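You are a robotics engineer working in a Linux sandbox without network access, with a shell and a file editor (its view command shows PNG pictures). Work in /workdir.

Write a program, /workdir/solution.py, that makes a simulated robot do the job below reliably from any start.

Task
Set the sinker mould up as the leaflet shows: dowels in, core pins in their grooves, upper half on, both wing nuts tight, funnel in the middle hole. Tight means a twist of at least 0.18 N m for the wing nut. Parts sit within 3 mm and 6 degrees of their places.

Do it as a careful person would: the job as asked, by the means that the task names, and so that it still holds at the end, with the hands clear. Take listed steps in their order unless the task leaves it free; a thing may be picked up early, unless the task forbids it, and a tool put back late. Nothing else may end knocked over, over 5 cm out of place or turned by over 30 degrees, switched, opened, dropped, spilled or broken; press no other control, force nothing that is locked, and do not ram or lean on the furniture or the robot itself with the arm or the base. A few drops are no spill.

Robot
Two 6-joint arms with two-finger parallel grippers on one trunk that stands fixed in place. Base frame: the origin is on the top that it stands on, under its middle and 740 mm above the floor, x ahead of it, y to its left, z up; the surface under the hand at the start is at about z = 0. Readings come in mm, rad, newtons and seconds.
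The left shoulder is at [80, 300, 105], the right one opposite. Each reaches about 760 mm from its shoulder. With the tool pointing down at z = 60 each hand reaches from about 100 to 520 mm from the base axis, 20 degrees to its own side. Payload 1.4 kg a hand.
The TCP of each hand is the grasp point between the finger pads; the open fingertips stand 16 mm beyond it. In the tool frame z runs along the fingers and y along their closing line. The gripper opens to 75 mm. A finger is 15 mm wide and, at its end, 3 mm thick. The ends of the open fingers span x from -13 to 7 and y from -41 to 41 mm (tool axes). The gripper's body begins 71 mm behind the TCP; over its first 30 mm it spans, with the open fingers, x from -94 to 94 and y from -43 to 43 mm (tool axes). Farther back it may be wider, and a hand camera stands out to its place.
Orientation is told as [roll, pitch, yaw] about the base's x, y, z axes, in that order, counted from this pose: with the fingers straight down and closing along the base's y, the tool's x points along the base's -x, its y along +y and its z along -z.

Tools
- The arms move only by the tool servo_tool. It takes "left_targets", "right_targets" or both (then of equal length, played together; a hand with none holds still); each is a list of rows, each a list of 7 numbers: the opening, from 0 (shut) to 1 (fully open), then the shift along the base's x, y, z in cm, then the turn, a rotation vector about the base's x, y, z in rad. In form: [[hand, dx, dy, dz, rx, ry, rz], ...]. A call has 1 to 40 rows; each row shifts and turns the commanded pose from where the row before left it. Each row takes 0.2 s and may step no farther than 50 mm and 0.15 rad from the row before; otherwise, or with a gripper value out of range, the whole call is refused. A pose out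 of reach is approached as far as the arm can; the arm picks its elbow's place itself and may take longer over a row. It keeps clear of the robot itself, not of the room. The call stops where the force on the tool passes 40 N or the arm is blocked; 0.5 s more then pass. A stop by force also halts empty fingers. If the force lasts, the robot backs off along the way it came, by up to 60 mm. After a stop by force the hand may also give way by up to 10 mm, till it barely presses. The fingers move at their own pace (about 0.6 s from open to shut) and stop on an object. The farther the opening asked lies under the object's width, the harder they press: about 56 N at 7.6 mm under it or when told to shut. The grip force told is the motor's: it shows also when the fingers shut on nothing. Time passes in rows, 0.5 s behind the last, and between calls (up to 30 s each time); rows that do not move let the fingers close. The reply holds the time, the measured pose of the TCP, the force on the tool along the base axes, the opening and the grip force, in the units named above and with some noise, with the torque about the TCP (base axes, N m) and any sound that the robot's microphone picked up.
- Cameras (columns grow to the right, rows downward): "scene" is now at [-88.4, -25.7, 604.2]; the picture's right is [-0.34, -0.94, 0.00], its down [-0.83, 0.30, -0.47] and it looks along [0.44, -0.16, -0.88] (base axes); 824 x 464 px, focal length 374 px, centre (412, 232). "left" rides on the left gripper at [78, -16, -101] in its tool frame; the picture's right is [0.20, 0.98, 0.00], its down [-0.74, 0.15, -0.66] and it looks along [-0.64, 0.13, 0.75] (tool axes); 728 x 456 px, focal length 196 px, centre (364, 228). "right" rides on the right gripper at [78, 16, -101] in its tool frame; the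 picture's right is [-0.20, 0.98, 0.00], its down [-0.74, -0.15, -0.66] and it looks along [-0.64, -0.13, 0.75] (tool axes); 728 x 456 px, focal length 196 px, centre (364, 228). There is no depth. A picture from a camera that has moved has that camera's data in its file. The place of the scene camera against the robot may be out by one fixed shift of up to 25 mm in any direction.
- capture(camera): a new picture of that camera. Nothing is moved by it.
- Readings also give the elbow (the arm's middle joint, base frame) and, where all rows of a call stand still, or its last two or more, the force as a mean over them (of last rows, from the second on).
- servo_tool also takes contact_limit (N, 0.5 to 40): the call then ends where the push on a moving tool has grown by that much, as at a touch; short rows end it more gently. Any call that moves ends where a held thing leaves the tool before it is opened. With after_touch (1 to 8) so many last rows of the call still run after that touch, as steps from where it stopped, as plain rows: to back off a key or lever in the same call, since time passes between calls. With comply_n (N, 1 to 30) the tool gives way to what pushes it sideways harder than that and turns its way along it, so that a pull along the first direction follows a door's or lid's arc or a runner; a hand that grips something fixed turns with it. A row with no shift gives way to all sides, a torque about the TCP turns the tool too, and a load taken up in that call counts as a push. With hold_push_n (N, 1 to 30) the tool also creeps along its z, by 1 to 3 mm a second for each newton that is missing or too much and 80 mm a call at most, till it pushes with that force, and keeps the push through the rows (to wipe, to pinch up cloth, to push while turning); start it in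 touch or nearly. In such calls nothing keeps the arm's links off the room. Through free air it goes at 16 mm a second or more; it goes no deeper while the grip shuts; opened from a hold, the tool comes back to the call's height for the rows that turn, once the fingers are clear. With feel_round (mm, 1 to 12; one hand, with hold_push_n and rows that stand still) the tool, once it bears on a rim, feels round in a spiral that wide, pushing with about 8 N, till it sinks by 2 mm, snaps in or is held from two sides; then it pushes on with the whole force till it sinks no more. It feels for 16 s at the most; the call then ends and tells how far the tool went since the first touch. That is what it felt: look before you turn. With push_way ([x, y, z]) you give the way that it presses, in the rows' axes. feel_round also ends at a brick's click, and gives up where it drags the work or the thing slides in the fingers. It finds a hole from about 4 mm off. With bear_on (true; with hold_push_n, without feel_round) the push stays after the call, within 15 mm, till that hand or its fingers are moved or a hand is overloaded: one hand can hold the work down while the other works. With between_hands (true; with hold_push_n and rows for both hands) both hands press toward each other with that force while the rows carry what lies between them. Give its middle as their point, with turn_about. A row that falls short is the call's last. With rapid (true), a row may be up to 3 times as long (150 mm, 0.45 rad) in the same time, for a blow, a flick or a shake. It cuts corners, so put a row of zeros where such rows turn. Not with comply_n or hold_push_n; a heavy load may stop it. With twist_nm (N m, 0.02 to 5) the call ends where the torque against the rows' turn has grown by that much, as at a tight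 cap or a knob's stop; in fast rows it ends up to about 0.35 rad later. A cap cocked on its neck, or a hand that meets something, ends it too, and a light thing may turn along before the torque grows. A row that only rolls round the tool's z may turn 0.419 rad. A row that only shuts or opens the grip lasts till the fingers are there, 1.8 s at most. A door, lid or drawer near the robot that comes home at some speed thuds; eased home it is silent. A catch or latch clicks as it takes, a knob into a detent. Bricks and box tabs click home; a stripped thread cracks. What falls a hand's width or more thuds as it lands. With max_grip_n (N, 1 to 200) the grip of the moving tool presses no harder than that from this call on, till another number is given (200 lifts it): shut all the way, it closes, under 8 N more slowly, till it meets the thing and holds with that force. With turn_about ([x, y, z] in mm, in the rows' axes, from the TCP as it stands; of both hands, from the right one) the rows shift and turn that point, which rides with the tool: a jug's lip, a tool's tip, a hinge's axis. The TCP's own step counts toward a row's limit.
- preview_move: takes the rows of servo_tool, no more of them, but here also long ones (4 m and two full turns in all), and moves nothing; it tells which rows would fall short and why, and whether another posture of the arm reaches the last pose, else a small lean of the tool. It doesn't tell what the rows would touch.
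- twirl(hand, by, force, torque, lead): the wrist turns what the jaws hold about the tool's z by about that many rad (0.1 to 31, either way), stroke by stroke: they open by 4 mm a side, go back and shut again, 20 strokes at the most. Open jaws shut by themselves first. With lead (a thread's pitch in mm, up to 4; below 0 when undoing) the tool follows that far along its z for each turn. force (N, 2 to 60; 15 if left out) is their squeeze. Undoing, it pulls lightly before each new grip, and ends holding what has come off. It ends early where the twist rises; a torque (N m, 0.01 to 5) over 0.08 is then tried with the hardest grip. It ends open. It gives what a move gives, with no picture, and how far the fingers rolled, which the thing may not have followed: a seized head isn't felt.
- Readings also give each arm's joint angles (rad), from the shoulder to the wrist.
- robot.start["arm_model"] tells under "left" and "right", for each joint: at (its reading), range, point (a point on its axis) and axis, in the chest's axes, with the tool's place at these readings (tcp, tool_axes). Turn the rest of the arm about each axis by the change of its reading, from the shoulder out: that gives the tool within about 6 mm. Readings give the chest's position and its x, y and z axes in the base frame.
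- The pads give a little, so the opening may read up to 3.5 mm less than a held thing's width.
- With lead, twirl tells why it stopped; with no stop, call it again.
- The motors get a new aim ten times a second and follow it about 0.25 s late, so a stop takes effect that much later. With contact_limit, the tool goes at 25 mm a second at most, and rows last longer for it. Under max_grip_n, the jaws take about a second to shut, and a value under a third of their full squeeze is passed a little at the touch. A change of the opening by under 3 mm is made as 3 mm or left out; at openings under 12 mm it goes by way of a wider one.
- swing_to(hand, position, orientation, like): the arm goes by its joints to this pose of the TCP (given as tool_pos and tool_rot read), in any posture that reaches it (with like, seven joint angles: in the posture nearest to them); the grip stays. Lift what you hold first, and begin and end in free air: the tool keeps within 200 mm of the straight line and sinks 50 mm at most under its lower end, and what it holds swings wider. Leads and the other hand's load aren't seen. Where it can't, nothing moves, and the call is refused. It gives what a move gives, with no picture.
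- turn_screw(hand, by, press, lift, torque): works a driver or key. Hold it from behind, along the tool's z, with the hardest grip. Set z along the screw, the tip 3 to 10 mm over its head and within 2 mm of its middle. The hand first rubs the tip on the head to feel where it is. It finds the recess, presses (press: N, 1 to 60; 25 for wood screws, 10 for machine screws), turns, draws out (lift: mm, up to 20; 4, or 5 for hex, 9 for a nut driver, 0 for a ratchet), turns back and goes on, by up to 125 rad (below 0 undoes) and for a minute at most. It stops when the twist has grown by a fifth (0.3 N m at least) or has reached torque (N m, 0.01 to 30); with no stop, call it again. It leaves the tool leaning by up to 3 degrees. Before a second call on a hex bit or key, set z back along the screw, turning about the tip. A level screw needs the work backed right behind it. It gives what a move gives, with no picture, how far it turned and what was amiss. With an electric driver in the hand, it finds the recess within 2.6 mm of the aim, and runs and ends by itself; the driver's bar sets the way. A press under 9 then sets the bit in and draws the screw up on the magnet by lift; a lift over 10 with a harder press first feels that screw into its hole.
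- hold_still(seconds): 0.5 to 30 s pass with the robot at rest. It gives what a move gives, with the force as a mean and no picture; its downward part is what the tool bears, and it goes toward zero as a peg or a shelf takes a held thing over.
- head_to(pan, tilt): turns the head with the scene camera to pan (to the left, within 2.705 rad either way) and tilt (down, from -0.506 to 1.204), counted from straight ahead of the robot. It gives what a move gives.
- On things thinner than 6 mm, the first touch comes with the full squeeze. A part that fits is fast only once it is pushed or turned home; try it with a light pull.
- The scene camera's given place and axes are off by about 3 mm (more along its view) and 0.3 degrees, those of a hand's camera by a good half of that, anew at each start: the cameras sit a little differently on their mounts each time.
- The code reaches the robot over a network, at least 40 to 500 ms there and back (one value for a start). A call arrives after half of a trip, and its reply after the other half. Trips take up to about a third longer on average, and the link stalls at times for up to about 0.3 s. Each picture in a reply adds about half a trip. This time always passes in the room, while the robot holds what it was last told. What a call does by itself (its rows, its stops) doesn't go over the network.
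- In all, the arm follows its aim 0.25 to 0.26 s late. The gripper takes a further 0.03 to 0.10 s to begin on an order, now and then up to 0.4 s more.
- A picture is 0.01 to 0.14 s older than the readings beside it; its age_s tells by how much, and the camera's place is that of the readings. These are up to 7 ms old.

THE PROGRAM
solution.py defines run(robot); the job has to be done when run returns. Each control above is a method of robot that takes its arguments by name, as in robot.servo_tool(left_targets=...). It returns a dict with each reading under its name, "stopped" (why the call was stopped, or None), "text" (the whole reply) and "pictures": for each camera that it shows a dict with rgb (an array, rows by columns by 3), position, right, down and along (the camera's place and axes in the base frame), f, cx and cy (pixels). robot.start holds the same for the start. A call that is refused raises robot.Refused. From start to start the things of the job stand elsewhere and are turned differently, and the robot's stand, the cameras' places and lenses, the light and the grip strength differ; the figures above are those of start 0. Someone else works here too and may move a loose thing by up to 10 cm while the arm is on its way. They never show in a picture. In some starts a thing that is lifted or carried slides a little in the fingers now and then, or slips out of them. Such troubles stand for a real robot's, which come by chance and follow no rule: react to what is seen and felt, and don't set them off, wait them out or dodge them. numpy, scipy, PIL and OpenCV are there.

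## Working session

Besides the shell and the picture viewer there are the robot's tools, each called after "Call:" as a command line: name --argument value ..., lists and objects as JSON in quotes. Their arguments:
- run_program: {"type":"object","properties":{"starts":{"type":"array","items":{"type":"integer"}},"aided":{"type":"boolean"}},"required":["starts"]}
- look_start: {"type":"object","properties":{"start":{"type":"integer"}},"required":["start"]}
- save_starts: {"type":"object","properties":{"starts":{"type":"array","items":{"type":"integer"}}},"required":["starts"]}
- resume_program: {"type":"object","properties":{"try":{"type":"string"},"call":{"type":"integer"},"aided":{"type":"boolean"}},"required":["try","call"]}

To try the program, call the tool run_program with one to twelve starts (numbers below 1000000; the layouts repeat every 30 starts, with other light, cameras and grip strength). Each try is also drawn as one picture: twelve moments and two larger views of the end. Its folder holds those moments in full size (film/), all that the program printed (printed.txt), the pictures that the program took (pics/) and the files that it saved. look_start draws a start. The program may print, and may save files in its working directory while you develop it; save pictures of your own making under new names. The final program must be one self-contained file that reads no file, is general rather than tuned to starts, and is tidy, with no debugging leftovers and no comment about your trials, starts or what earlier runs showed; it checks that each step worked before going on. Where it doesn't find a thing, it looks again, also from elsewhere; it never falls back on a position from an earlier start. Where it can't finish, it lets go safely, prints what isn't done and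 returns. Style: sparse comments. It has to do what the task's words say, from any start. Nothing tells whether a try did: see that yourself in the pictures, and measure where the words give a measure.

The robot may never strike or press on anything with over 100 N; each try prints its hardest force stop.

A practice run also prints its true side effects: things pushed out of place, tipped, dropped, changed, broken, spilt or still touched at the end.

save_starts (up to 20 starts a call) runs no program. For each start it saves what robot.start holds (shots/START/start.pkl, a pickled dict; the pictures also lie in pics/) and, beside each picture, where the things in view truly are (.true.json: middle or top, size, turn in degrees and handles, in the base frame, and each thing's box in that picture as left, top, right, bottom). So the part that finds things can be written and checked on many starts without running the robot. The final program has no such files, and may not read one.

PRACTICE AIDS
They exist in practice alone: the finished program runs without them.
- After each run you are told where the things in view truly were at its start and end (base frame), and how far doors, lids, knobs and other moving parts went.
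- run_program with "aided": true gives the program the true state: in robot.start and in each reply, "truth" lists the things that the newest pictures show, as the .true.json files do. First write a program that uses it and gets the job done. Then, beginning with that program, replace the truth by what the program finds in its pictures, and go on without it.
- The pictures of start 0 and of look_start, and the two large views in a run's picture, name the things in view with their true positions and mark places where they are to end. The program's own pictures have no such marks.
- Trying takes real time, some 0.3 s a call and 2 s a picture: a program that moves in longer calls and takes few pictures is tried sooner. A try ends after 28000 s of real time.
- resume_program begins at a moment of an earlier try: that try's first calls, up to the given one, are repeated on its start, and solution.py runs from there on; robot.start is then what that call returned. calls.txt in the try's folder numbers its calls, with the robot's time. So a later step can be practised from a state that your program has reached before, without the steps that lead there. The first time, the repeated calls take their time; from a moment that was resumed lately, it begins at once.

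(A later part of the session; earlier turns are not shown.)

```bash
cd /workdir && cat src/k_job.py
```

```text
# ---------------------------------------------------------------- the job

STEPS = [(kind, seat) for kind in (DOWEL, PIN, UPPER, NUT, FUNNEL) for seat in SEATS[kind]]
CLOSING = len(SEATS[DOWEL] + SEATS[PIN])
LOCKED_BY = {DOWEL: CLOSING, UPPER: CLOSING + 1}


def seated(part, seat):
    """Whether a part sits at this seat; a wing nut may still be high on its stud."""
    kind, off = part.kind, part.place - seat[:3, 3]
    options = seat @ kind.alike
    if kind is UPPER:
        turn = norm(rotvec(options @ inv(part.T))).min()
    else:
        turn = np.arccos(np.minimum(options[:, :3, 2] @ part.T[:3, 2], 1)).min()
    if kind is NUT:
        return norm(off[:2]) < 2.5 and off[2] < 12 and turn < 0.2
    return norm(off * (1, 1, 0.7)) < 2.2 and turn < (0.03 if kind is UPPER else 0.085)


def grooved(part, seat):
    """Whether a pin lies in this seat's groove, though not far enough in."""
    off = part.place - seat[:3, 3]
    return part.kind is PIN and -25 < off[0] < 0 and norm(off[1:] * (1, 0.6)) < 2.2 and part.T[0, 2] > 0.99


class Job:
    def __init__(self, robot):
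        self.bench = Bench(robot)
        self.eyes = Eyes(self.bench)
        self.filled = [None] * len(STEPS)

    def first_move(self, part, seat, shunned):
        hands, relief = self.bench.hands, self.bench.relief([part])
        goal = goal_station(hands, part.kind, seat)
        if grooved(part, seat):
            return cheapest(hands, relief, Station(PIN, levelled(PIN, part.T, relief), 0), [(goal, 0)], shunned)
        if part.kind is PIN and self.filled[CLOSING]:
            raise Trouble('a core pin has left its groove in the closed mould')
        return plan(hands, relief, part.T, goal, shunned)

    def next_part(self, kind, seat, shunned):
        """A loose part of the kind, freshly looked at, and the first move for it; no move if it is at the seat."""
        bench = self.bench
        if all(part.done for part in bench.every(kind)) and not self.eyes.search(kind):
            raise Gone('a %s cannot be found' % kind.name)
        loose = [part for part in bench.every(kind) if not part.done]
        for part in sorted(loose, key=lambda part: (not part.handled, norm(part.place - seat[:3, 3]))):
            unsure = part.handled or kind is NUT or not part.views
            if unsure and not (self.eyes.examine(part) or part.handled and self.eyes.examine(part)):
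                self.eyes.find_again(part)
                raise Lost('the %s was not where it had been' % kind.name)
            if seated(part, seat):
                return part, None
            move = self.first_move(part, seat, shunned)
            if move:
                return part, move
            part.views, part.refusals = [], part.refusals + 1
        raise NoWay('no grip reaches the %s' % kind.name)

    def fill(self, kind, seat):
        """Bring a part of this kind to the seat, by as many moves as it takes.

        If the upper half does not get on at the first go, it is cleared away and None is given: what lies under it
        has to be checked first.
        """
        shunned, setbacks, moves = [], 0, 0
        while moves < (3 if kind is UPPER else 20):
            carry = None
            try:
                part, move = self.next_part(kind, seat, shunned)
                part.handled = True
                if move and moves and seat is UPPER_SEAT:
                    if abs(part.place[0] - MOULD_X) < 90:
                        self.fill(UPPER, UPPER_REST).done = False
                    return None
                if move:
                    say('PLAN', kind.name, '%.1f' % move.cost, move.hand.side, move.width, show(move.start @ move.grip), '->', show(move.end @ move.grip), move.station.final)
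                    carry = Carry(self.eyes, part, move)
                    carry.take()
                    moves += 1
                    carry.put()
                    shunned = []
                    continue
                if kind is NUT and not part.tight:
                    Tightening(self.eyes, part, seat).run()
                    part.tight = True
                    continue
                if kind is NUT and part.place[2] > seat[2, 3] + 2.5:
                    part.tight = False
                    raise Trouble('the wing nut is stuck above its seat')
                part.done, part.views = True, []
                return part
            except Trouble as trouble:
                print('Setback: %s.' % trouble)
                setbacks += 1
                if carry:
                    shunned.append(move.start @ move.grip)
                    carry.give_up()
                if setbacks > 10 or isinstance(trouble, Gone):
                    raise
        raise Trouble('the %s does not stay in its place' % kind.name)

    def review(self):
        """Look over what is in place and could still move; what has shifted counts as not done. True if nothing has."""
        views, count = [], self.filled.count(None)
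        for _ in range(2):
            views += [view for view in [self.eyes.glance(vec(MOULD_X - 15, 0, MOULD_TOP), 90, None, views)] if view]
        for k, (part, (kind, seat)) in enumerate(zip(self.filled, STEPS)):
            if part and not (kind in LOCKED_BY and self.filled[LOCKED_BY[kind]]):
                part.done = self.eyes.confirm(part, views) or (self.eyes.examine(part) and seated(part, seat))
                if not part.done:
                    self.filled[k], part.tight = None, False
        return self.filled.count(None) == count

    def run(self):
        self.eyes.survey()
        tries = [0] * len(STEPS)
        while not (all(self.filled) and self.review()):
            k = self.filled.index(None)
            if k != CLOSING or self.review():
                tries[k] += 1
                if tries[k] > 4:
                    raise Trouble('the %s does not stay in its place' % STEPS[k][0].name)
                self.filled[k] = self.fill(*STEPS[k])

    def finish(self):
        for hand in self.bench.hands:
            try:
                hand.grip(75)
                self.bench.park(hand)
            except Trouble as trouble:
                print('The %s hand is not parked: %s.' % (hand.side, trouble))


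def run(robot):
    job = None
    try:
        job = Job(robot)
        job.run()
    except Trouble as trouble:
        print('Cannot go on: %s.' % trouble)
    if job:
        job.finish()
    left = [kind.name for k, (kind, _) in enumerate(STEPS) if not (job and job.filled[k])]
    print('Not done: %s.' % ', '.join(left) if left else 'The mould is set up.')
```

```bash
cd /workdir && cat src/i_eyes.py src/j_skill.py
```

```text
# ---------------------------------------------------------------- finding the parts and keeping track of them

FIRST_LOOKS = [(-40, 130, -0.6), (-60, 70, -1.7), (-60, 150, 0.6), (90, 130, 0), (60, 60, -0.9),
               (-40, -130, 0.6), (-60, -70, 1.7), (-60, -150, -0.6), (-130, -230, 0), (30, -260, 0), (110, -110, 0.6)]
MORE_LOOKS = [(x, y, turn) for x in (-170, -50, 70, 150) for y in (-340, -230, -120, 0, 120, 230, 340) for turn in (-0.8, 0.8)]


class Lost(Trouble):
    pass


class Missed(Trouble):
    pass


class Gone(Trouble):
    pass


def differs(kind, A, B):
    turn = norm(rotvec(A @ kind.alike @ inv(B))).min()
    return norm((A - B)[:3, 3]) > 3 or turn > 0.3


class Eyes:
    def __init__(self, bench):
        self.bench = bench

    def glance(self, point, distance, heading=None, earlier=()):
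        """A picture of the point by whichever hand is better placed, or None."""
        bench = self.bench
        for hand in sorted(bench.hands, key=lambda hand: norm(hand.foot() - point) - 80 * (not hand.parked)):
            T = bench.viewpoint(hand, point, distance, heading, earlier)
            if T is not None:
                try:
                    hand.opening = 1.0
                    bench.travel(hand, T)
                except Trouble:
                    continue
                return bench.look(hand)
        return None

    def candidates(self, kind, views):
        """Poses of parts of this kind that are not yet known, best first."""
        solids, relief, found = self.bench.backdrop(), self.bench.relief(), []
        cells = grid(np.arange(-270, 330, 3), np.arange(-450, 450, 3), [0])
        for spot in hot_spots([masked(view, kind, solids) for view in views], kind, relief, cells, len(SEATS[kind]) + 4):
            centre = spot + (relief.height(spot) + 12) * Z
            near = sorted((view for view in views if view.shows(centre)),
                          key=lambda view: norm(view.T[:3, 3] - centre) / view.f)[:3]
            if near and centre[2] < 110:
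                found.append(locate([masked(view, kind, solids, centre) for view in near], kind, spot, relief))
        found = sorted((row for row in found if row[0] > 0.3), key=lambda row: -row[0])
        return [T for k, (_, T) in enumerate(found) if all(norm(T[:3, 3] - S[:3, 3]) > 11 for _, S in found[:k])]

    def clear_views(self, part, views):
        solids = self.bench.backdrop([part])
        return [masked(view, part.kind, solids, part.mark) for view in views]

    def examine(self, part):
        """Look at a part closely from two sides and place it anew. False if it isn't there."""
        part.views, score, spot, likely = [], 0, part.mark, [part.T]
        for _ in range(3):
            view = self.glance(part.mark, 45, None, part.views)
            if view is None or not view.shows(part.mark):
                continue
            part.views.append(view)
            score, T = locate(self.clear_views(part, part.views), part.kind, spot, self.bench.relief([part]), likely)
            note('examine', part, score, T)
            if score > 0.4:
                spot = apply(T, part.kind.mark)
            if len(part.views) > 1 and not 0.3 < score < 0.68:
                break
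        if len(part.views) < 2 or score < part.kind.sure:
            return False
        part.T = T
        return True

    def refresh(self, part, view):
        """Refine a part's pose with one more picture; it must still be where it was."""
        kind, views = part.kind, self.clear_views(part, part.views[-2:] + [view])
        T = fit(views, kind, part.T, (2, 2, 0.5, 0.02, 0.02, 0.1))
        last = agreement(views[-1:], kind, T)
        note('refresh', part, last, T)
        grazing = unit(view.T[:3, 3] - part.place)[2] < 0.4
        if last < (0.12 if grazing else 0.3) or norm(T[:3, 3] - part.place) > 4:
            raise Lost('the %s is not where it was' % kind.name)
        part.T = T
        if last < 0.7 and not grazing:
            score, other = locate(views, kind, part.mark, self.bench.relief([part]))
            if score > agreement(views, kind, T) + 0.08 and differs(kind, T, other):
                part.T = other
                raise Lost('the %s does not lie as it seemed to' % kind.name)

    def apparent(self, part, view):
        """How far the part seems shifted in this picture, as far as that may be believed."""
        T = fit(self.clear_views(part, [view]), part.kind, part.T, (1.5, 1.5, 1.5, 0.01, 0.01, 0.01))
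        doubt = max(view.doubt, 1.2 * (part.kind is NUT))
        return (T[:3, 3] - part.place) * doubt ** 2 / (doubt ** 2 + 0.4)

    def confirm(self, part, views):
        """Whether the views show the part just where it was last seen."""
        views = self.clear_views(part, views)
        T = fit(views, part.kind, part.T, NEAR)
        note('confirm', part, agreement(views, part.kind, T), T, (T[:3, 3] - part.place).round(1))
        return agreement(views, part.kind, T) > part.kind.sure and norm((T[:3, 3] - part.place) * (1, 1, 0.6)) < 1.2

    def find_again(self, part):
        self.bench.parts.remove(part)
        if not self.search(part.kind, part.place):
            raise Gone('a %s cannot be found' % part.kind.name)
        self.bench.parts[-1].handled = part.handled

    def adopt(self, kind, views):
        """Add what the views show of the missing parts of a kind, where a close look bears it out."""
        bench = self.bench
        for T in self.candidates(kind, views)[:len(SEATS[kind]) + 2]:
            if len(bench.every(kind)) < len(SEATS[kind]):
                bench.parts.append(Part(kind, T))
                if not self.examine(bench.parts[-1]):
                    bench.parts.pop()
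        return len(bench.every(kind)) == len(SEATS[kind])

    def search(self, kind, near=vec(0, -200, 0)):
        """Look round, first near the given place, till all parts of the kind are known. The hands keep high meanwhile."""
        looks = sorted(MORE_LOOKS, key=lambda look: norm(vec(*look[:2]) - near[:2]))
        looks = [(*near[:2], -0.8), (*near[:2], 0.8)] + looks[::2] + looks[1::2]
        self.bench.clearance = 42
        for k in range(0, len(looks), 3):
            views = [self.glance(vec(x, y, 0), 125, heading) for x, y, heading in looks[k:k + 3]]
            found = self.adopt(kind, [view for view in views if view is not None] + [self.bench.overview()])
            if found:
                break
        self.bench.clearance = CLEARANCE
        return found

    def survey(self):
        bench = self.bench
        bench.find_leaflet(bench.overview())
        for hand in bench.hands:
            hand.find_mount([(bench.robot.capture(camera=hand.side)['pictures'][hand.side], hand.gap) for _ in range(2)])
        bench.parts = [Part(kind, T) for kind, poses in STORED.items() for T in poses]
        views = [self.glance(vec(x, y, 0), 125, heading) for x, y, heading in FIRST_LOOKS]
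        views = [view for view in views if view is not None] + [bench.overview()]
        for kind in (FUNNEL, NUT, DOWEL):
            if not self.adopt(kind, views):
                self.search(kind)


# ---------------------------------------------------------------- handling one part

ENTRY = {DOWEL: 9, UPPER: 33, FUNNEL: 12}
HOPS = np.vstack([0 * Z, 0 * Z, lathe((2.4, 0), n=6)[[0, 3, 1, 4, 2, 5]], 0 * Z, lathe((4.4, 0), n=10)])
TWIST, PITCH, NUT_OPENING = 0.27, 1.25, 62


def squared(kind, held, width):
    """The pose in the hand that a part takes once the flat pads have closed on it."""
    grips = inv(kind.grips[kind.widths == width][:, None]) @ inv(kind.alike)
    lines = np.unique(grips[..., 1, :].reshape(-1, 4).round(3), axis=0)
    line = lines[(lines[:, :3] @ held[1, :3]).argmax()]
    if kind.round and abs(line[2]) < 0.5:
        line = np.r_[unit(held[1, :3] * (1, 1, 0)), 0]
    turn = swing(held[:3, :3] @ line[:3], Y)
    return pose(turn @ held[:3, :3], vec(held[0, 3], line[3], held[2, 3]))


def yaw_of(T, near):
    return near + wrap(np.arctan2(-T[0, 1], T[1, 1]) - near)


class Carry:
    """A part on its way in a hand."""

    def __init__(self, eyes, part, move):
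        self.eyes, self.bench, self.part, self.move = eyes, eyes.bench, part, move
        self.hand, self.kind, self.held = move.hand, move.station.kind, None

    @property
    def T(self):
        return self.hand.T @ self.held

    def holding(self):
        return self.held is not None and self.hand.gap > max(self.gap - 4, 0.4 * self.gap)

    def look(self):
        if not self.holding():
            raise Lost('the %s slipped out of the fingers' % self.kind.name)
        view = self.bench.look(self.hand, [apply(self.held, piece) for piece in self.kind.pieces], True)
        mark(self)
        return view

    def play(self, T, most=9):
        """The widest opening of the fingers that has room at this pose."""
        relief = self.bench.relief([self.part])
        for play in range(most, 3, -1):
            gap = min(self.move.width + 2 * play, 75)
            if relief.headroom(np.array([T, backed(T, 15)]), hand_cloud(gap), [4]).min() > 0.8:
                return gap
        return self.move.width + 2 * PLAY

    def close_in(self):
        """Bring the open fingers round the part and check by eye that it lies between them. Gives its pose."""
        bench, hand, part, move = self.bench, self.hand, self.part, self.move
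        relief = bench.relief([part])
        grip = inv(levelled(self.kind, part.T, relief)) @ move.start @ move.grip
        low = self.kind in (NUT, DOWEL) and abs(part.T[2, 2]) < 0.7
        hand.opening = self.play(move.start @ move.grip, 5 if low else 9) / 75
        bench.travel(hand, backed(move.start @ move.grip))
        view = bench.look(hand)
        self.eyes.refresh(part, view)
        flat = levelled(self.kind, part.T, relief)
        target = flat @ grip
        if low and self.kind is NUT:
            roll = 0.6 * gap_to(flat, part.T)[3:]
            target = nudged(flat, np.r_[20 * norm(roll) * Z - 1.7 * flat[:3, 2], roll]) @ grip
        shift = self.eyes.apparent(part, view)
        hand.straight(backed(shifted(target, shift), 22))
        for _ in range(3):
            hand.glide(shifted(target, shift), target[:3, 2], 15, 1.5, 1)
            room = relief.headroom(shifted(hand.T, -shift)[None], hand_cloud(hand.gap), [0])[0, 0]
            lower = np.clip(room, 0, 4.5) * low
            if lower:
                hand.sink(lower + (4 if self.kind is NUT else 1.5))
            shift = self.eyes.apparent(part, bench.look(hand))
            miss = apply(inv(shifted(target, shift - lower / 2 * Z)), hand.T[:3, 3])
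            say('#%d' % SPY.n, 'at grip %.1f' % room, 'miss', miss.round(1), 'shift', shift.round(1), 'roll %.0f' % np.degrees(np.arcsin(part.T[2, 0])))
            if abs(miss[1]) < (1.1 if low else 2) and norm(miss) < 3.5 or norm(miss) > 12:
                break
        if norm(miss) > 6 or low and abs(miss[1]) > 2.8:
            raise Missed('the hand does not get to the %s' % self.kind.name)
        return shifted(flat, shift)

    def take(self):
        hand, part, move = self.hand, self.part, self.move
        T = self.close_in()
        before = hand.T
        hand.grip(0, self.kind.force)
        state('shut %d' % move.width, hand, before)
        if abs(hand.gap + 1.5 - move.width) > 3 if self.kind is part.kind else hand.gap < 0.8:
            raise Missed('the fingers closed to %.0f mm on the %s' % (hand.gap, self.kind.name))
        self.held, self.gap = squared(self.kind, inv(hand.T) @ T, move.width), hand.gap
        self.origin = self.T
        self.look()
        part.T = None
        hand.straight(shifted(hand.T, move.lift * Z))
        self.look()
        note('lifted', part, 0, self.T, self.held[:3, 3])

    def bring(self, T):
        self.bench.travel(self.hand, T @ inv(self.held), load=[apply(self.held, self.kind.cloud)])
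        self.look()
        note('brought', self.part, 0, self.T)

    def aligned(self, end):
        """Of the poses that look the same as this one, the one that keeps the hand nearest to the planned pose."""
        options = end @ self.kind.alike
        return options[norm((options @ inv(self.held) - end @ self.move.grip)[:, :3, :3].reshape(-1, 9)).argmin()]

    def aim(self, T):
        """Come down to T, look, and come down again if that shows the part to be off."""
        for _ in range(2):
            self.hand.glide(T @ inv(self.held), -Z)
            self.look()
            note('hover', self.part, 0, self.T, (self.T - T)[:3, 3].round(1))
            if norm((self.T - T)[:2, 3]) < 0.95:
                return
        self.hand.glide(T @ inv(self.held), -Z)

    def insert(self, end, entry, least=4.5):
        """Lower the part to its end pose; entry is how far above that it meets the rim. If it does, try beside."""
        hand = self.hand
        for k, offset in enumerate(HOPS):
            hover = shifted(end, offset + (entry + 3) * Z)
            self.aim(hover) if k < 2 else hand.glide(hover @ inv(self.held), -Z)
            hand.sink(self.T[2, 3] - end[2, 3] - max(entry - 9, 0))
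            state('sunk' + ' AGAIN' * bool(k), hand, end @ inv(self.held))
            if not self.holding():
                raise Lost('the %s slipped out of the fingers' % self.kind.name)
            if self.T[2, 3] - end[2, 3] < entry - least:
                if entry > 9:
                    hand.sink(entry - 9)
                self.look()
                note('in', self.part, 0, self.T)
                return
            hand.sink(-14)
        raise Trouble('the %s does not go in' % self.kind.name)

    def lay(self, end):
        self.hand.glide(shifted(end, 5 * Z) @ inv(self.held), -Z)
        self.hand.sink(self.T[2, 3] - end[2, 3] + 1)
        state('laid', self.hand, end @ inv(self.held))
        self.look()
        note('laid', self.part, 0, self.T)

    def slide_home(self, x):
        """Push a pin along its groove till the ferrule nears the mould."""
        for _ in range(4):
            left = x - self.T[0, 3]
            if left > 0:
                self.hand.straight(shifted(self.hand.T, max(min(left + 1.2, 3), left - 1) * X), 1.5)
                note('pushed', self.part, 0, self.T, self.hand.force)

    def start_thread(self, point):
        """Set the nut on its stud and give it the first half turn."""
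        middle = free_yaws(self.hand, point).mean()

        def nut(yaw, z):
            R = hand_pose((0, 0, 0), yaw)[:3, :3] @ self.held[:3, :3]
            return pose(swing(R[:, 2], Z) @ R, (*point[:2], z))

        self.bring(nut(middle + np.pi / 2, point[2] + 16))
        self.insert(nut(middle + np.pi / 2, point[2] - 9), 9, 3.5)
        z = self.T[2, 3]
        self.hand.through([nut(yaw, z) @ inv(self.held) for yaw in middle + degrees(83, -90, -7.5)], twist_nm=0.2)
        state('turned', self.hand)

    def put(self):
        kind, final, end = self.kind, self.move.station.final, self.aligned(self.move.end)
        if final and kind is NUT:
            self.start_thread(end[:3, 3])
        elif final and kind in ENTRY:
            self.bring(shifted(end, (ENTRY[kind] + 16) * Z))
            self.insert(end, ENTRY[kind])
        else:
            if self.move.lift:
                self.bring(shifted(end, 16 * Z))
                self.lay(end)
            if final:
                self.slide_home(self.move.station.rest[0, 3])
        self.release()

    def release(self):
        hand = self.hand
        self.part.T, self.held = self.T, None
        hand.grip(max(self.play(hand.T), hand.gap + 4))
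        hand.withdraw(BACK_OFF)

    def put_back(self):
        """Set the part down where it came from or on a free spot, or else right here."""
        hand, relief = self.hand, self.bench.relief()
        hand.sink(-25)
        ends = np.array([self.origin] + [grounded(self.kind, pose(R, spot), relief)
                                         for R in about(Z, circle(12)) @ self.origin[:3, :3]
                                         for spot in free_spots([hand], relief, self.kind, 4)])
        costs = stance_costs(hand, ends @ inv(self.held), self.move.width, 20, relief) + np.sign(np.arange(len(ends)))
        for k in np.argsort(costs)[:min(np.isfinite(costs).sum(), 5)]:
            try:
                self.bring(shifted(ends[k], 16 * Z))
            except NoWay:
                continue
            return self.lay(ends[k])
        room = relief.headroom(hand.T[None], np.vstack([hand_cloud(hand.gap), apply(self.held, self.kind.cloud)]), [2])
        return hand.sink(max(room[0, 0], 0))

    def give_up(self):
        """Put down what is still held, let go and draw the hand back."""
        if self.holding() and self.move.lift:
            self.part.T = None
            try:
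                self.put_back()
            except Trouble as trouble:
                print('Setback: %s.' % trouble)
        if self.held is not None:
            self.release()
        else:
            self.hand.grip(max(self.play(self.hand.T), self.hand.gap + 4))
            self.hand.withdraw(25)


class Tightening:
    """Runs a wing nut down its stud by half turns, holding it at the wing tips."""

    def __init__(self, eyes, part, seat):
        self.eyes, self.bench, self.part, self.seat = eyes, eyes.bench, part, seat[:3, 3]
        self.hand = min(turners(self.bench.hands, self.seat), key=lambda hand: norm(hand.foot() - self.seat))
        self.middle, self.drag = free_yaws(self.hand, self.seat).mean(), None

    def over(self, yaw, rise=0.0):
        return hand_pose((*self.seat[:2], self.part.place[2] + 11 + rise), yaw)

    def wings(self):
        """The hand's yaw at which the pads meet the wing tips, with a long stroke ahead and the wings leading a little."""
        yaw = np.arctan2(self.part.T[1, 0], self.part.T[0, 0]) + np.pi / 2 + 0.07
        return self.middle + 0.4 + wrap(yaw - self.middle - 0.4, np.pi)

    def yaw(self):
        return yaw_of(self.hand.T, self.middle)

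    def arc(self, yaw, rise=0.0):
        return [self.over(a, rise) for a in np.linspace(self.yaw(), yaw, int(abs(yaw - self.yaw()) / 0.125) + 2)]

    def turn_to(self, yaw, **options):
        """Turn with the nut. The stud holds the hand in place, so correcting its place would only strain the arm."""
        start, *poses = self.arc(yaw)
        self.hand.through(poses, start, **options)

    def take_hold(self):
        hand, part = self.hand, self.part
        hand.through(self.arc(self.wings(), 9))
        views = self.eyes.clear_views(part, [self.bench.look(hand)])
        T = fit(views, NUT, part.T, THREADED)
        if agreement(views, NUT, T) < 0.65:
            T = max((fit(views, NUT, part.T @ pose(about(Z, yaw)), THREADED) for yaw in degrees(0, 165, 15)),
                    key=lambda T: agreement(views, NUT, T))
        note('stroke', part, agreement(views, NUT, T), T, np.degrees(gap_to(part.T, T)[5]).round(1))
        if agreement(views, NUT, T) < 0.45:
            raise Lost('the wing nut is not as expected on its stud')
        part.T = pose(swing(T[:3, 2], Z) @ T[:3, :3], (*self.seat[:2], max(T[2, 3], self.seat[2])))
        for _ in range(3):
            hand.through(self.arc(self.wings(), 9)[1:-1] + [self.over(self.wings())])
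            miss = (hand.T - self.over(0))[:3, 3]
            say('hold', miss.round(1))
            if norm(miss[:2]) < 3 and abs(miss[2]) < 3:
                break
        hand.grip(0, 200)
        if abs(hand.gap - 37.7) > 2.5:
            raise Missed('the fingers closed to %.0f mm on the wing nut' % hand.gap)

    def stroke(self):
        """Turn as far as the wrist goes. True once the nut is tight. The arm's own drag is measured while it runs free."""
        hand, end, start = self.hand, self.middle - np.pi / 2, self.yaw()
        height, readings, twists = self.part.place[2] - self.seat[2], [], [0.0, 0.0]
        measuring = self.drag is None and height > 3
        if height > 1.5 and not measuring:
            self.turn_to(end, twist_nm=0.15)
        while len(readings) < 40 and self.yaw() > end + 0.12 and hand.gap > 33:
            self.turn_to(max(self.yaw() - (0.2 if twists[-1] < 0.08 else 0.08), end), rest=2)
            readings.append((self.yaw(), hand.torque[2]))
            twists.append(hand.torque[2] - (0.08 if self.drag is None else np.polyval(self.drag, self.yaw())))
            if min(twists[-1], twists[-2] + 0.05) > TWIST:
                break
        if readings: say('twists', np.array([t for _, t in readings]), hand.gap, hand.force)
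        tight = max(min(b, a + 0.05) for a, b in zip(twists, twists[1:])) > TWIST - 0.05 * (hand.gap <= 33)
        if measuring and len(readings) > 8 and not tight:
            self.drag = np.polyfit(*zip(*readings), 2)
        turned = start - self.yaw()
        state('stroke end', hand, self.over(self.yaw()))
        self.part.T = nudged(self.part.T, np.r_[-PITCH * turned / (2 * np.pi) * Z, -turned * Z])
        hand.grip(NUT_OPENING)
        state('opened', hand, self.over(self.yaw()))
        return tight

    def run(self):
        hand = self.hand
        hand.opening = NUT_OPENING / 75
        self.bench.travel(hand, backed(self.over(self.wings())))
        self.eyes.refresh(self.part, self.bench.look(hand))
        try:
            for _ in range(24):
                self.take_hold()
                if self.stroke():
                    return
            raise Trouble('the wing nut does not get tight')
        finally:
            if hand.gap < 50:
                hand.grip(NUT_OPENING)
            hand.withdraw(BACK_OFF)
```

```bash
cd /workdir && cat src/c_board.py src/d_parts.py src/e_find.py
```

```text
# The casting board's own frame: origin on the table under its middle, x away from the robot, y to the left.
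BOARD_TOP, MOULD_TOP, UPPER_TOP, STUD_TOP, MOULD_X = 14.0, 52.0, 70.0, 84.0, -60.0
DOWEL_HOLES = [vec(MOULD_X - 16 * s, 68 * s) for s in (-1, 1)]
STUDS = [vec(MOULD_X, 85 * s) for s in (-1, 1)]
GROOVES = [-49.5, -16.5, 16.5, 49.5]
PIN_RESTS = [(x, y) for x in (-73, 42) for y in (160, 210)]
UPPER_REST = pose(p=(65, 0, 30))
UPPER_SEAT = pose(p=(MOULD_X, 0, MOULD_TOP + 9))


def board_edges():
    edges = rectangle(-147, 147, -262, 262, 13.5, MAT_ON_WOOD, (50, 90))
    edges += rectangle(-125.9, -22.5, -117.4, 117.4, 29.7, DARK_ON_MAT, (20, 40), -1)
    edges += rectangle(-125.9, -22.5, -117.4, 117.4, 13.5, DARK_ON_MAT, (20, 40), 1)
    edges += rectangle(50, 100, -210, -160, 25.9, WOOD_ON_MAT, (12, 12))
    edges += ellipse((75, -185, 25.9), 8.5, 8.5, -WOOD_ON_MAT)
    edges += rectangle(-105, -65, -235, -145, 24, WOOD_ON_MAT, (10, 22))
    for y in (-165, -215):
        edges += ellipse((-85, y, 24), 6.6, 6.6, -WOOD_ON_MAT)
    for y in (-66, 66):
        edges += rectangle(30, 100, y - 3, y + 3, 21, WOOD_ON_MAT, (20, 0), -1)
    for y in (-165, -232):
        edges += ellipse((-5, y, 21.5), 3.2, 3.2, WOOD_ON_MAT, 8)
    return edges


def mould_edges():
    edges = rectangle(MOULD_X - 28.2, MOULD_X + 28.2, -99.2, 99.2, MOULD_TOP, BRIGHT, (14, 44))
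    for y in GROOVES:
        edges += ellipse((-62, y, MOULD_TOP), 16.4, 9.3, DARK, 24, 0.9)
    return edges


def upper_edges():
    edges = rectangle(-28.2, 28.2, -99.2, 99.2, 9, METAL_ON_MAT, (14, 44)) + ellipse((0, 0, 9), 8.1, 8.1, DARK)
    for s in (1, -1):
        edges += ellipse((-16 * s, 68 * s, 9), 6.1, 6.1, DARK) + ellipse((0, 85 * s, 9), 4.3, 4.3, DARK)
    return edges


def fixtures():
    """What stands fixed on the board, as boxes with their sorts."""
    metal = [box(-126, -22, -118, 118, 0, 29.7), box(MOULD_X - 28, MOULD_X + 28, -99, 99, 0, MOULD_TOP),
             box(-122, -116, -64, 64, 0, 45), box(MOULD_X - 14, MOULD_X + 14, -116, 116, 0, 41)]
    studs = [box(x - 4, x + 4, y - 4, y + 4, MOULD_TOP, STUD_TOP) for x, y in STUDS]
    wood = [box(-150, 150, -265, 265, -20, BOARD_TOP), box(50, 100, -210, -160, 0, 25.9), box(-105, -65, -235, -145, 0, 24)]
    for x, y in PIN_RESTS:
        wood += [box(x - 39, x - 33, y - 10.5, y + 10.5, 0, 28), box(x + 27.5, x + 33.5, y - 6, y + 6, 0, 28)]
    wood += [box(30, 100, y - 3, y + 3, 0, 21) for y in (-66, 66)] + [box(-8, -2, y - 3, y + 3, 0, 21.5) for y in (-165, -232)]
    return [(solid, sort) for solids, sort in ((metal, 'grey'), (studs, 'stud'), (wood, 'wood')) for solid in solids]


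# ---------------------------------------------------------------- the loose parts; each has its axis along z

def lathe(*profile, n=20):
    return np.array([(r * np.cos(t), r * np.sin(t), z) for r, z in profile for t in circle(n)])


def skin(piece, step):
    """Points about a step apart on a convex piece."""
    faces = ConvexHull(piece).equations
    P = grid(*(np.linspace(a, b, int((b - a) / step) + 2) for a, b in zip(piece.min(0), piece.max(0))))
    height = P @ faces[:, :3].T + faces[:, 3]
    face, height = faces[height.argmax(1), :3], height.max(1)
    return (P - height[:, None] * face)[abs(height) < 0.45 * step]


def resting(pieces, up):
    """The pose in which a part lies on z = 0 with this direction of its own upward."""
    R = about(Y, np.pi) if up[2] < -0.99 else swing(unit(up), Z)
    return pose(R, (0, 0, -(np.vstack(pieces) @ R.T)[:, 2].min()))


def degrees(first, last, step):
    return np.radians(np.arange(first, last + step / 2, step))


def grips(anchor, closing, width, leans, pads, cost=0.0):
    """Tool poses in a part's frame, with a point (x, z) of the pad at the anchor, leaning about the closing line."""
    return [(pose(swing(Y, closing) @ about(Y, lean) @ DOWN, anchor) @ pose(p=(-x, 0, -z)), width, cost + extra)
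            for lean in leans for x, z, extra in pads]


class Kind:
    """Convex pieces, resting poses, symmetries and grips of one sort of part."""

    def __init__(self, name, colour, pieces, ups, spins, force, holds, ends=1):
        self.name, self.colour, self.pieces, self.force = name, colour, pieces, force
        self.mistaken = ('grey', 'dark', 'blue') if colour in ('grey', 'dark') else (colour,)
        self.points = np.vstack(pieces)
        self.radius, self.mark = norm(self.points).max(), -27.5 * Z * (colour == 'blue')
        self.cloud = np.vstack([skin(piece, 4 + self.radius / 10) for piece in pieces])
        self.rests = [resting(pieces, vec(*up)) for up in ups]
        self.round, self.sure = spins > 2, 0.45 if name == 'dowel' else 0.55
        self.alike = np.array([pose(about(X, a) @ about(Z, b)) for a in circle(ends) for b in circle(spins)])
        self.grips, self.widths, self.costs = (np.array(column) for column in zip(*holds))


PADS = [(0, 7, 0.0), (0, 9.5, 0.3), (1.5, 10, 0.5), (-1.5, 10, 0.5), (2, 11.5, 1.2), (-2, 11.5, 1.2)]
ALL_ROUND = degrees(-180, 172.5, 7.5)
WING = vec((6.5, -9), (13, -6.5), (19.5, 1.5), (19.5, 4), (17.5, 9.5), (14.5, 10.5), (10, 8.5), (6.5, 1.5))

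DOWEL = Kind('dowel', 'grey', [lathe((5, -14), (6, -13), (6, 13), (5, 14))], [(0, 0, 1), (1, 0, 0)], 24, 60,
             grips((0, 0, 6.5), Y, 12, degrees(-90, 90, 7.5), PADS) +
             grips((0, 0, 9), Y, 12, degrees(-90, 90, 7.5), PADS, 0.4), ends=2)
FUNNEL = Kind('funnel', 'dark', [lathe((6.8, -19), (7.9, -11)), lathe((10.2, -11), (18.3, 7.5), (18.8, 19), n=32)],
              [(0, 0, 1), (0.906, 0, 0.423), (0, 0, -1)], 24, 25,
              grips((0, 0, 13), Y, 37.5, ALL_ROUND, PADS[:1]) + grips((0, 0, 10.5), Y, 37.5, ALL_ROUND, PADS[1:4], 1))
NUT = Kind('wing nut', 'brass', [lathe((7.8, -10.5), (6.3, 1.5))] +
           [np.array([(s * x, y, z) for x, z in WING for y in (-1.5, 1.5)]) for s in (1, -1)],
           [(0, 0, 1), (0, 1, 0), (0, 0.848, -0.53), (0, 0, -1)], 2, 25,
           grips((0, 0, 3.5), X, 39, ALL_ROUND, PADS))
PIN = Kind('core pin', 'blue', [lathe((6, -41.5), (7, -40.5), (7, -13.5)), lathe((6, -13.5), (6, -7.5)),
                                lathe((2.5, -7.5), (2.5, 41.5), n=12)], [(0.998, 0, -0.06)], 36, 60,
           [grip for z, cost in ((-23, 0), (-20.5, 0.3)) for grip in grips(
               (0, 0, z), Y, 14, np.r_[degrees(-130, -50, 10), degrees(50, 130, 10)], [(0, 9, 0), (0, 11, 0.3)], cost)])
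UPPER = Kind('upper half', 'grey', [grid((-28, 28), (-99, 99), (-9, 9))], [(0, 0, 1)], 2, 200,
             grips((0, 0, 4), X, 56, degrees(-30, 30, 7.5), [(0, 11, 0)]))


SEATS = {DOWEL: [pose(p=(x, y, MOULD_TOP + 2)) for x, y in DOWEL_HOLES],
         PIN: [pose(about(Y, np.pi / 2), (-81.3, y, MOULD_TOP)) for y in GROOVES],
         UPPER: [UPPER_SEAT],
         NUT: [pose(p=(x, y, UPPER_TOP + 10.5)) for x, y in STUDS],
         FUNNEL: [pose(p=(MOULD_X, 0, UPPER_TOP + 8))]}
STORED = {PIN: [pose(about(Y, np.pi / 2), (x, y, 28)) for x, y in PIN_RESTS], UPPER: [UPPER_REST]}


def homes(kind):
    """The poses in which the fixtures can hold a part of this kind."""
    heights = {DOWEL: (0, 5, 10), NUT: (0, 3.5, 7, 12)}.get(kind, [0])
    return STORED.get(kind, []) + [shifted(seat, z * Z) @ pose(about(Z, yaw)) for seat in SEATS[kind] for z in heights
                                   for yaw in (degrees(0, 165, 15) if kind is NUT else [0])]


class Part:
    def __init__(self, kind, T):
        self.kind, self.T, self.views = kind, T, []
        self.handled = self.tight = self.done = False
        self.refusals = 0

    @property
    def place(self):
        return self.T[:3, 3]

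    @property
    def mark(self):
        return apply(self.T, self.kind.mark)


# ---------------------------------------------------------------- what the hands must keep clear of

def hand_cloud(gap):
    """Points on the hand's surface, in the tool frame."""
    points = []
    for z in (14, 9, 4, -2, -8, -14, -20, -27, -34, -41, -48, -56):
        thick, back = (np.interp(-z, -FINGER[:, 0], FINGER[:, k]) for k in (1, 2))
        for x in np.linspace(7, back, int((7 - back) / (4 if z > 0 else 8)) + 2):
            outer = gap / 2 + 1.2 + thick * np.interp(x, (back, 0), (0.6, 1))
            points += [(x, s * y, z) for s in (1, -1) for y in (gap / 2, outer)]
    body = grid(np.linspace(-94, 12, 9), np.linspace(-56, 56, 9), [-62])
    rails = np.vstack([grid([-94], np.linspace(-56, 56, 9), (-76, -90, -105)), grid((-44, 12), (-57, 57), (-80, -105))])
    camera = grid((20, 35, 50, 65, 80, 95), (-29, -15, 0, 15, 29), (-97, -120))
    wrist = lathe((42, -130), (45, -165), (80, -185), (80, -215), n=12) - 44 * X
    return np.vstack([points, body, rails, camera, wrist])


class Relief:
    """The height of everything on the table, also widened by several radii."""

    RADII, REACH = (0, 2, 4, 7, 11, 16), np.array([420, 560])

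    def __init__(self, solids, leaflet):
        height = np.zeros(2 * self.REACH, np.float32)
        for P in sorted(solids, key=lambda P: P[:, 2].max()):
            hull = cv2.convexHull(np.round((P[:, :2] + self.REACH)[:, ::-1] * 4).astype(np.int32))
            cv2.fillConvexPoly(height, hull, float(max(P[:, 2].max(), 0)), shift=2)
        if leaflet is not None:
            L = np.float32(inv(leaflet) @ pose(p=(*-self.REACH, 0)))
            x, y = np.indices(height.shape, np.float32, sparse=True)
            deep, across = (x * row[0] + row[3] + y * row[1] for row in L[:2])
            sheet = np.where((deep > -3) & (abs(across) < 215), np.minimum(deep * 1.45 + 10, 270), 0)
            height = np.maximum(height, sheet.astype(np.float32))
        self.maps = np.repeat(height[None], len(self.RADII), 0)
        for k in range(self.RADII[-1]):
            height = cv2.dilate(height, cv2.getStructuringElement((cv2.MORPH_CROSS, cv2.MORPH_RECT)[k % 2], (3, 3)))
            if k + 1 in self.RADII:
                self.maps[self.RADII.index(k + 1)] = height

    def cell(self, P):
        i, j = (np.clip(P[..., k] + self.REACH[k] + 0.5, 0, 2 * self.REACH[k] - 1).astype(np.int32) for k in (0, 1))
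        return i * self.maps[0].shape[1] + j

    def height(self, P, radius=0):
        return self.maps[self.RADII.index(radius)].take(self.cell(P))

    def headroom(self, T, cloud, radii):
        """For each radius, the cloud's least height over what lies that near; more is asked far from the TCP."""
        out, far = np.zeros((len(radii), len(T))), norm(cloud) > 60
        layers = [self.RADII.index(r) + far * (0 < r < 7) * (self.RADII.index(7) - self.RADII.index(r)) for r in radii]
        cloud, slack = np.float32(cloud), np.float32(0.05 * np.maximum(norm(cloud) - 45, 0))
        for k in range(0, len(T), 300):
            P = np.float32(T[k:k + 300, :3, :3]) @ cloud.T + np.float32(T[k:k + 300, :3, 3:])
            cell, z = self.cell(np.moveaxis(P, 1, 2)), P[:, 2] - slack
            out[:, k:k + 300] = [np.min(z - self.maps.take(cell + layer * self.maps[0].size), -1) for layer in layers]
        return out


def corners(solid):
    T, half = solid
    return apply(T, grid((-1, 1), (-1, 1), (-1, 1)) * half)


# ---------------------------------------------------------------- seeing the loose parts

def ramp(x, zero, one):
    return np.clip((x - zero) / (one - zero), 0, 1)


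def likeness(view, kind):
    """How much each pixel has the kind's colour, from 0 to 1."""
    if kind not in view.maps:
        r, g, b = np.moveaxis(view.rgb + 6, -1, 0)
        warm, level = np.log(r / b), (r + g + b) / 3
        on_metal = np.zeros_like(view.hidden)
        view.fill(on_metal, grid((MOULD_X - 26, MOULD_X + 26), (-97, 97), (MOULD_TOP, UPPER_TOP)))
        if kind is NUT:
            like = ramp(np.log(g / b) + 0.3 * on_metal, 0.5, 0.8)
            like = np.maximum(like, ramp(g, 190, 215) * cv2.dilate(like, np.ones((5, 5), np.uint8)))
        elif kind is PIN:
            like = ramp((b - g) / np.maximum(cv2.dilate(b - g, np.ones((7, 7), np.uint8)), 45), 0.2, 0.8)
        elif kind is FUNNEL:
            like = np.maximum(ramp(warm, 0.5, 0.2) * ramp(level + 28 * on_metal, 125, 95), ramp(r, 60, 40))
        else:
            like = ramp(warm, 0.48, 0.16) * ramp(level, 35, 55)
            like = ramp(like, np.minimum(cv2.blur(like, (55, 55)), 0.4), 1)
        view.maps[kind] = like.astype(np.float32)
    return view.maps[kind]


def coloured(kind, T):
    """The pieces of a part that show its colour. A dowel's lower sides only mirror what is round it."""
    if kind is DOWEL:
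        if abs(T[2, 2]) > 0.7:
            return [apply(T, lathe((5.3, 14 * np.sign(T[2, 2]))))]
        return [apply(T, lathe((4.5, -13.7), (4.5, 13.7))) + 2 * Z]
    if kind is FUNNEL and UPPER_TOP < T[2, 3] < UPPER_TOP + 12:
        return [np.maximum(apply(T, kind.pieces[1]), (-np.inf, -np.inf, UPPER_TOP))]
    return [apply(T, piece) for piece in kind.pieces[:1 if kind is PIN else None]]


def outline(view, pieces):
    """The edges of the silhouette of convex pieces."""
    rows, hulls = [], []
    for P in pieces:
        uv = view.project(P)
        corner = cv2.convexHull(uv.astype(np.float32), returnPoints=False)[:, 0]
        a, b = P[corner], P[np.roll(corner, -1)]
        ends = np.cumsum(norm(b - a))
        s = np.arange(0.5, ends[-1], max(1.3, ends[-1] / 120))
        k = np.searchsorted(ends, s)
        tangent = unit(b - a)[k]
        point = b[k] - (ends[k] - s)[:, None] * tangent
        outward = unit(np.cross(tangent, point - view.T[:3, 3]))
        outward *= np.sign(np.sum(outward * (point - P.mean(0)), 1))[:, None]
        rows.append(np.c_[point, tangent, outward, np.zeros((len(s), 6))])
        hulls.append((uv[corner], unit(uv[np.roll(corner, -1)] - uv[corner])[:, ::-1] * (1, -1)))
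    for i, own in enumerate(rows):
        uv = view.project(own[:, :3] + 0.8 * own[:, 6:9])
        covered = [np.all(np.sum((uv[:, None] - a) * n, -1) < 0, 1) for j, (a, n) in enumerate(hulls) if j != i]
        rows[i] = own[~np.any(covered, 0)] if covered else own
    return Edges(np.vstack(rows))


def masked(view, kind, solids, centre=None):
    """A copy of the view that leaves out what has the kind's colour too, or stands in front of the centre."""
    out = copy.copy(view)
    out.hidden = np.zeros_like(view.hidden)
    probes = None if centre is None else centre + kind.radius * 0.5 * vec(X, -X, Y, -Y, 0 * Z)
    for points, colour, solid in solids:
        if colour in kind.mistaken or (solid and probes is not None and blocked(view.T[:3, 3], probes, [solid]).any()):
            view.fill(out.hidden, points)
        elif colour == 'bright' and kind is FUNNEL:
            view.fill(out.hidden, points, 0)
    out.hidden = cv2.dilate(out.hidden, np.ones((4, 4), np.uint8)) | view.hidden
    return out


def overlap(view, kind, pieces):
    """Pixel counts (right colour in the silhouette, seen in it, stray round it, unseen) and where the colour pulls."""
    uvs = [view.project(P) for P in pieces]
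    pad = int(5 * view.f / max(apply(inv(view.T), pieces[0][0])[2], 40)) + 2
    low = np.clip(np.vstack(uvs).min(0) - pad, 0, view.size).astype(int)
    high = np.clip(np.vstack(uvs).max(0) + pad + 1, 0, view.size).astype(int)
    if np.any(high <= low):
        return np.zeros(4), np.zeros(2)
    window = np.s_[low[1]:high[1], low[0]:high[0]]
    tells = view.hidden[window] == 0
    inside = np.zeros(tells.shape, np.uint8)
    for uv in uvs:
        cv2.fillConvexPoly(inside, cv2.convexHull(np.round((uv - low) * 16).astype(np.int32)), 1, shift=4)
    near = cv2.dilate(inside, np.ones((2 * pad + 1, 2 * pad + 1), np.uint8))
    whole = inside.sum()
    like, inside = likeness(view, kind)[window] * near * tells, (inside * tells).astype(np.float32)
    hit, a, b = np.sum(like * inside), cv2.moments(inside), cv2.moments(like)
    pull = vec(b['m10'], b['m01']) / max(b['m00'], 1) - vec(a['m10'], a['m01']) / max(a['m00'], 1)
    return vec(hit, a['m00'], b['m00'] - hit, whole - a['m00']), pull * (min(a['m00'], b['m00']) > 4)


def markings(kind, T):
    """Edges on a part that has to be told from the mould, whose colour it shares; else None."""
    if kind is UPPER:
        return upper_edges().moved(T)
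    if kind is DOWEL and abs(T[2, 2]) > 0.9 and T[2, 3] > MOULD_TOP - 3:
        return ellipse((0, 0, 14 * np.sign(T[2, 2])), 4.4, 4.4, BRIGHT, 32).moved(T)
    return None


def matches(view, kind, T, reach):
    """The part's edges that should show in the view, and those found there."""
    edges = markings(kind, T)
    if edges is not None:
        view, middle = view.whole, edges.point.mean(0)
        edges = view.visible(edges)
        if kind is UPPER:
            return edges, view.match(edges, reach)
        face = np.median(sample(view.rgb, view.project(middle + lathe((1.2, 0), (2.5, 0), n=8))), axis=0)
        unlike = cv2.transform(cv2.absdiff(view.rgb, (*map(float, face), 0)), np.full((1, 3), 1 / 3))
        return edges, view.match(edges, reach, 0.2, 1 / (1 + (unlike / 10) ** 2))
    edges = outline(view, coloured(kind, T))
    if kind is FUNNEL:
        edges.rows[:, 9:12] = DULL
        if unit(apply(inv(T), view.T[:3, 3]) - 19 * Z)[2] > 0.3:
            edges += ellipse((0, 0, 19), 16.3, 16.3, DARK, 90).moved(T)
        edges = view.whole.visible(edges)
        return edges, view.whole.match(edges, reach, 4)
    edges = view.visible(edges)
    return edges, view.match(edges, reach, 0.2, likeness(view, kind))


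def edge_share(views, kind, T):
    fitting = seen = 0
    for view in views:
        edges, found = matches(view, kind, T, 1.5)
        fitting, seen = fitting + np.sum(abs(view.misfit(*found, T[:3, 3])[0]) < 1), seen + len(edges.rows)
    return fitting / (seen + 5)


def coverage(views, kind, T):
    """How well the silhouette of a part at T covers the patches of its colour, from 0 to 1."""
    patches = [(kind, coloured(kind, T))] + [(NUT, [apply(T, PIN.pieces[1])])] * (kind is PIN)
    hit, area, stray, unseen = np.sum([overlap(view, *patch)[0] for view in views for patch in patches], 0)
    return hit / (area + stray + 0.15 * unseen + 8)


def agreement(views, kind, T):
    """How well a part at T explains the views, from 0 to 1."""
    if markings(kind, T) is not None:
        return edge_share(views, kind, T)
    if kind is FUNNEL:
        return (coverage(views, kind, T) + edge_share(views, kind, T)) / 2
    return coverage(views, kind, T)


def centred(views, kind, T, rise):
    """T shifted so that the silhouettes sit on the coloured patches; rise is how free its height is."""
    pieces, rows, wanted = coloured(kind, T), [np.diag([0.05, 0.05, 1 / rise])], [np.zeros(3)]
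    for view in views:
        pull = overlap(view, kind, pieces)[1]
        if pull.any():
            middle = pieces[0].mean(0)
            rows.append((view.project(middle + np.eye(3)) - view.project(middle)).T)
            wanted.append(pull)
    return shifted(T, np.linalg.lstsq(np.vstack(rows), np.concatenate(wanted), rcond=None)[0])


def fit(views, kind, T, sigma, axes=np.eye(3), reaches=(4, 2.5, 1.5)):
    """Refine a pose by edges. sigma says how far it may go in shift and turn, along the given axes."""
    start, both = T, np.kron(np.eye(2), axes)
    info = both @ np.diag(np.array(sigma, float) ** -2) @ both.T
    for reach in reaches:
        found = [matches(view, kind, T, reach)[1] for view in views]
        anchor = inv(T)
        for scale in (2.0, 1.2, 0.8):
            parts = [view.misfit(apply(T @ anchor, P), n, uv, T[:3, 3]) for view, (P, n, uv) in zip(views, found)]
            r, J = (np.concatenate(column) for column in zip(*parts))
            T = nudged(T, robust_step(r, J, max(scale * reach, 1.8), info, gap_to(start, T), 1.5)[0])
    return T


RESTING, ROLLING = (20, 20, 0.15, 0.003, 0.003, 1), (20, 20, 0.15, 0.2, 0.003, 1)
FREE, NEAR, THREADED = (20, 20, 10, 1, 1, 1), (4, 4, 3, 0.05, 0.05, 0.2), (0.3, 0.3, 2, 0.01, 0.01, 0.15)


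def grounded(kind, T, relief):
    """T raised or lowered till the part touches what is under it."""
    P = apply(T, kind.points * (0.9, 0.9, 1))
    return shifted(T, Z * np.max(relief.height(P) - apply(T, kind.points)[:, 2]))


def locate(views, kind, spot, relief, likely=(), again=2):
    """The best pose for a part whose colour shows near the spot, and its agreement with the views."""
    levels = np.unique(relief.height(spot + lathe((0, 0), (min(0.6 * kind.radius, 14), 0), n=8)).round())
    tries = [(shifted(pose(about(Z, yaw)) @ rest, level * Z), RESTING) for level in levels[:3]
             for rest in kind.rests for yaw in circle(1 if kind.round and abs(rest[2, 2]) > 0.99 else 18)]
    if kind is NUT:
        tries += [(pose(about(Z, a) @ about(X, b) @ about(Z, c), (levels[0] + 10) * Z), FREE)
                  for a, b, c in grid(circle(12), degrees(30, 150, 30), degrees(-30, 30, 30))]
    ranked = []
    for T, sigma in tries:
        T = centred(views, kind, shifted(T, (spot - apply(T, kind.mark)) * (1, 1, 0)), sigma[2] / 10)
        ranked.append(((coverage if kind is FUNNEL else agreement)(views, kind, T) + 0.05 * (sigma is RESTING), T, sigma))
    results = [(0, None)]
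    for _, T, sigma in sorted(ranked, key=lambda row: -row[0])[:6]:
        T = centred(views, kind, T, sigma[2] / 10)
        if kind is NUT and sigma is RESTING and abs(T[2, 2]) < 0.1:
            T = fit(views, kind, T, ROLLING, np.c_[T[:3, 2], np.cross(Z, T[:3, 2]), Z])
        else:
            T = fit(views, kind, T, sigma)
        loose = [(fit(views, kind, T, FREE, reaches=(3, 2, 1.5)), 0.03 if kind is NUT else 0.06)]
        for T, doubt in [(T, 0.02 * (sigma is FREE))] + loose * (kind is not DOWEL and len(views) > 1):
            doubt += 0.03 * max(abs(grounded(kind, T, relief)[2, 3] - T[2, 3]) - 2, 0)
            results.append((agreement(views, kind, T) - doubt, T))
    held = [T for T in homes(kind) if norm((apply(T, kind.mark) - spot)[:2]) < 14 + 80 * (kind is UPPER)]
    for T in sorted(held, key=lambda T: -agreement(views, kind, T))[:3]:
        T = fit(views, kind, T, THREADED if kind is NUT else NEAR)
        results.append((agreement(views, kind, T) + 0.05, T))
    for T in likely:
        T = fit(views, kind, T, NEAR)
        results.append((agreement(views, kind, T) - 0.05, T))
    score, T = max(results, key=lambda row: row[0])
    if again and score > 0.15 and norm((apply(T, kind.mark) - spot)[:2]) > 7:
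        results.append(locate(views, kind, apply(T, kind.mark), relief, (), again - 1))
    return max(results, key=lambda row: row[0])


def hot_spots(views, kind, relief, cells, count=6):
    """Places where several views show a patch of the kind's colour and size."""
    sizes = {DOWEL: ((28, 5), (8, 7)), NUT: ((9, 10),), FUNNEL: ((18, 15), (32, 15)), PIN: ((8, 8),), UPPER: ((18, 30),)}
    ground, best = relief.height(cells), np.zeros(len(cells))
    for height, radius in sizes[kind]:
        P, total, weight = cells + np.outer(ground + height, Z), 0, 0
        for view in views:
            like, scale = likeness(view, kind) * (view.hidden == 0), view.f / norm(P - view.T[:3, 3])
            uv, size = view.project(P).reshape(-1, 100, 2), radius * np.percentile(scale, 97)
            inner, outer = (sample(cv2.GaussianBlur(like, (0, 0), k * size), uv).ravel() for k in (0.5, 2))
            w = view.shows(P) * scale ** 2
            total, weight = total + w * (inner - outer), weight + w
        best = np.maximum(best, total / (weight + 0.2))
    spots = []
    while len(spots) < count and best.max() > 0.12:
        spots.append(cells[best.argmax()])
        best[norm(cells - spots[-1]) < kind.radius] = 0
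    return spots
```

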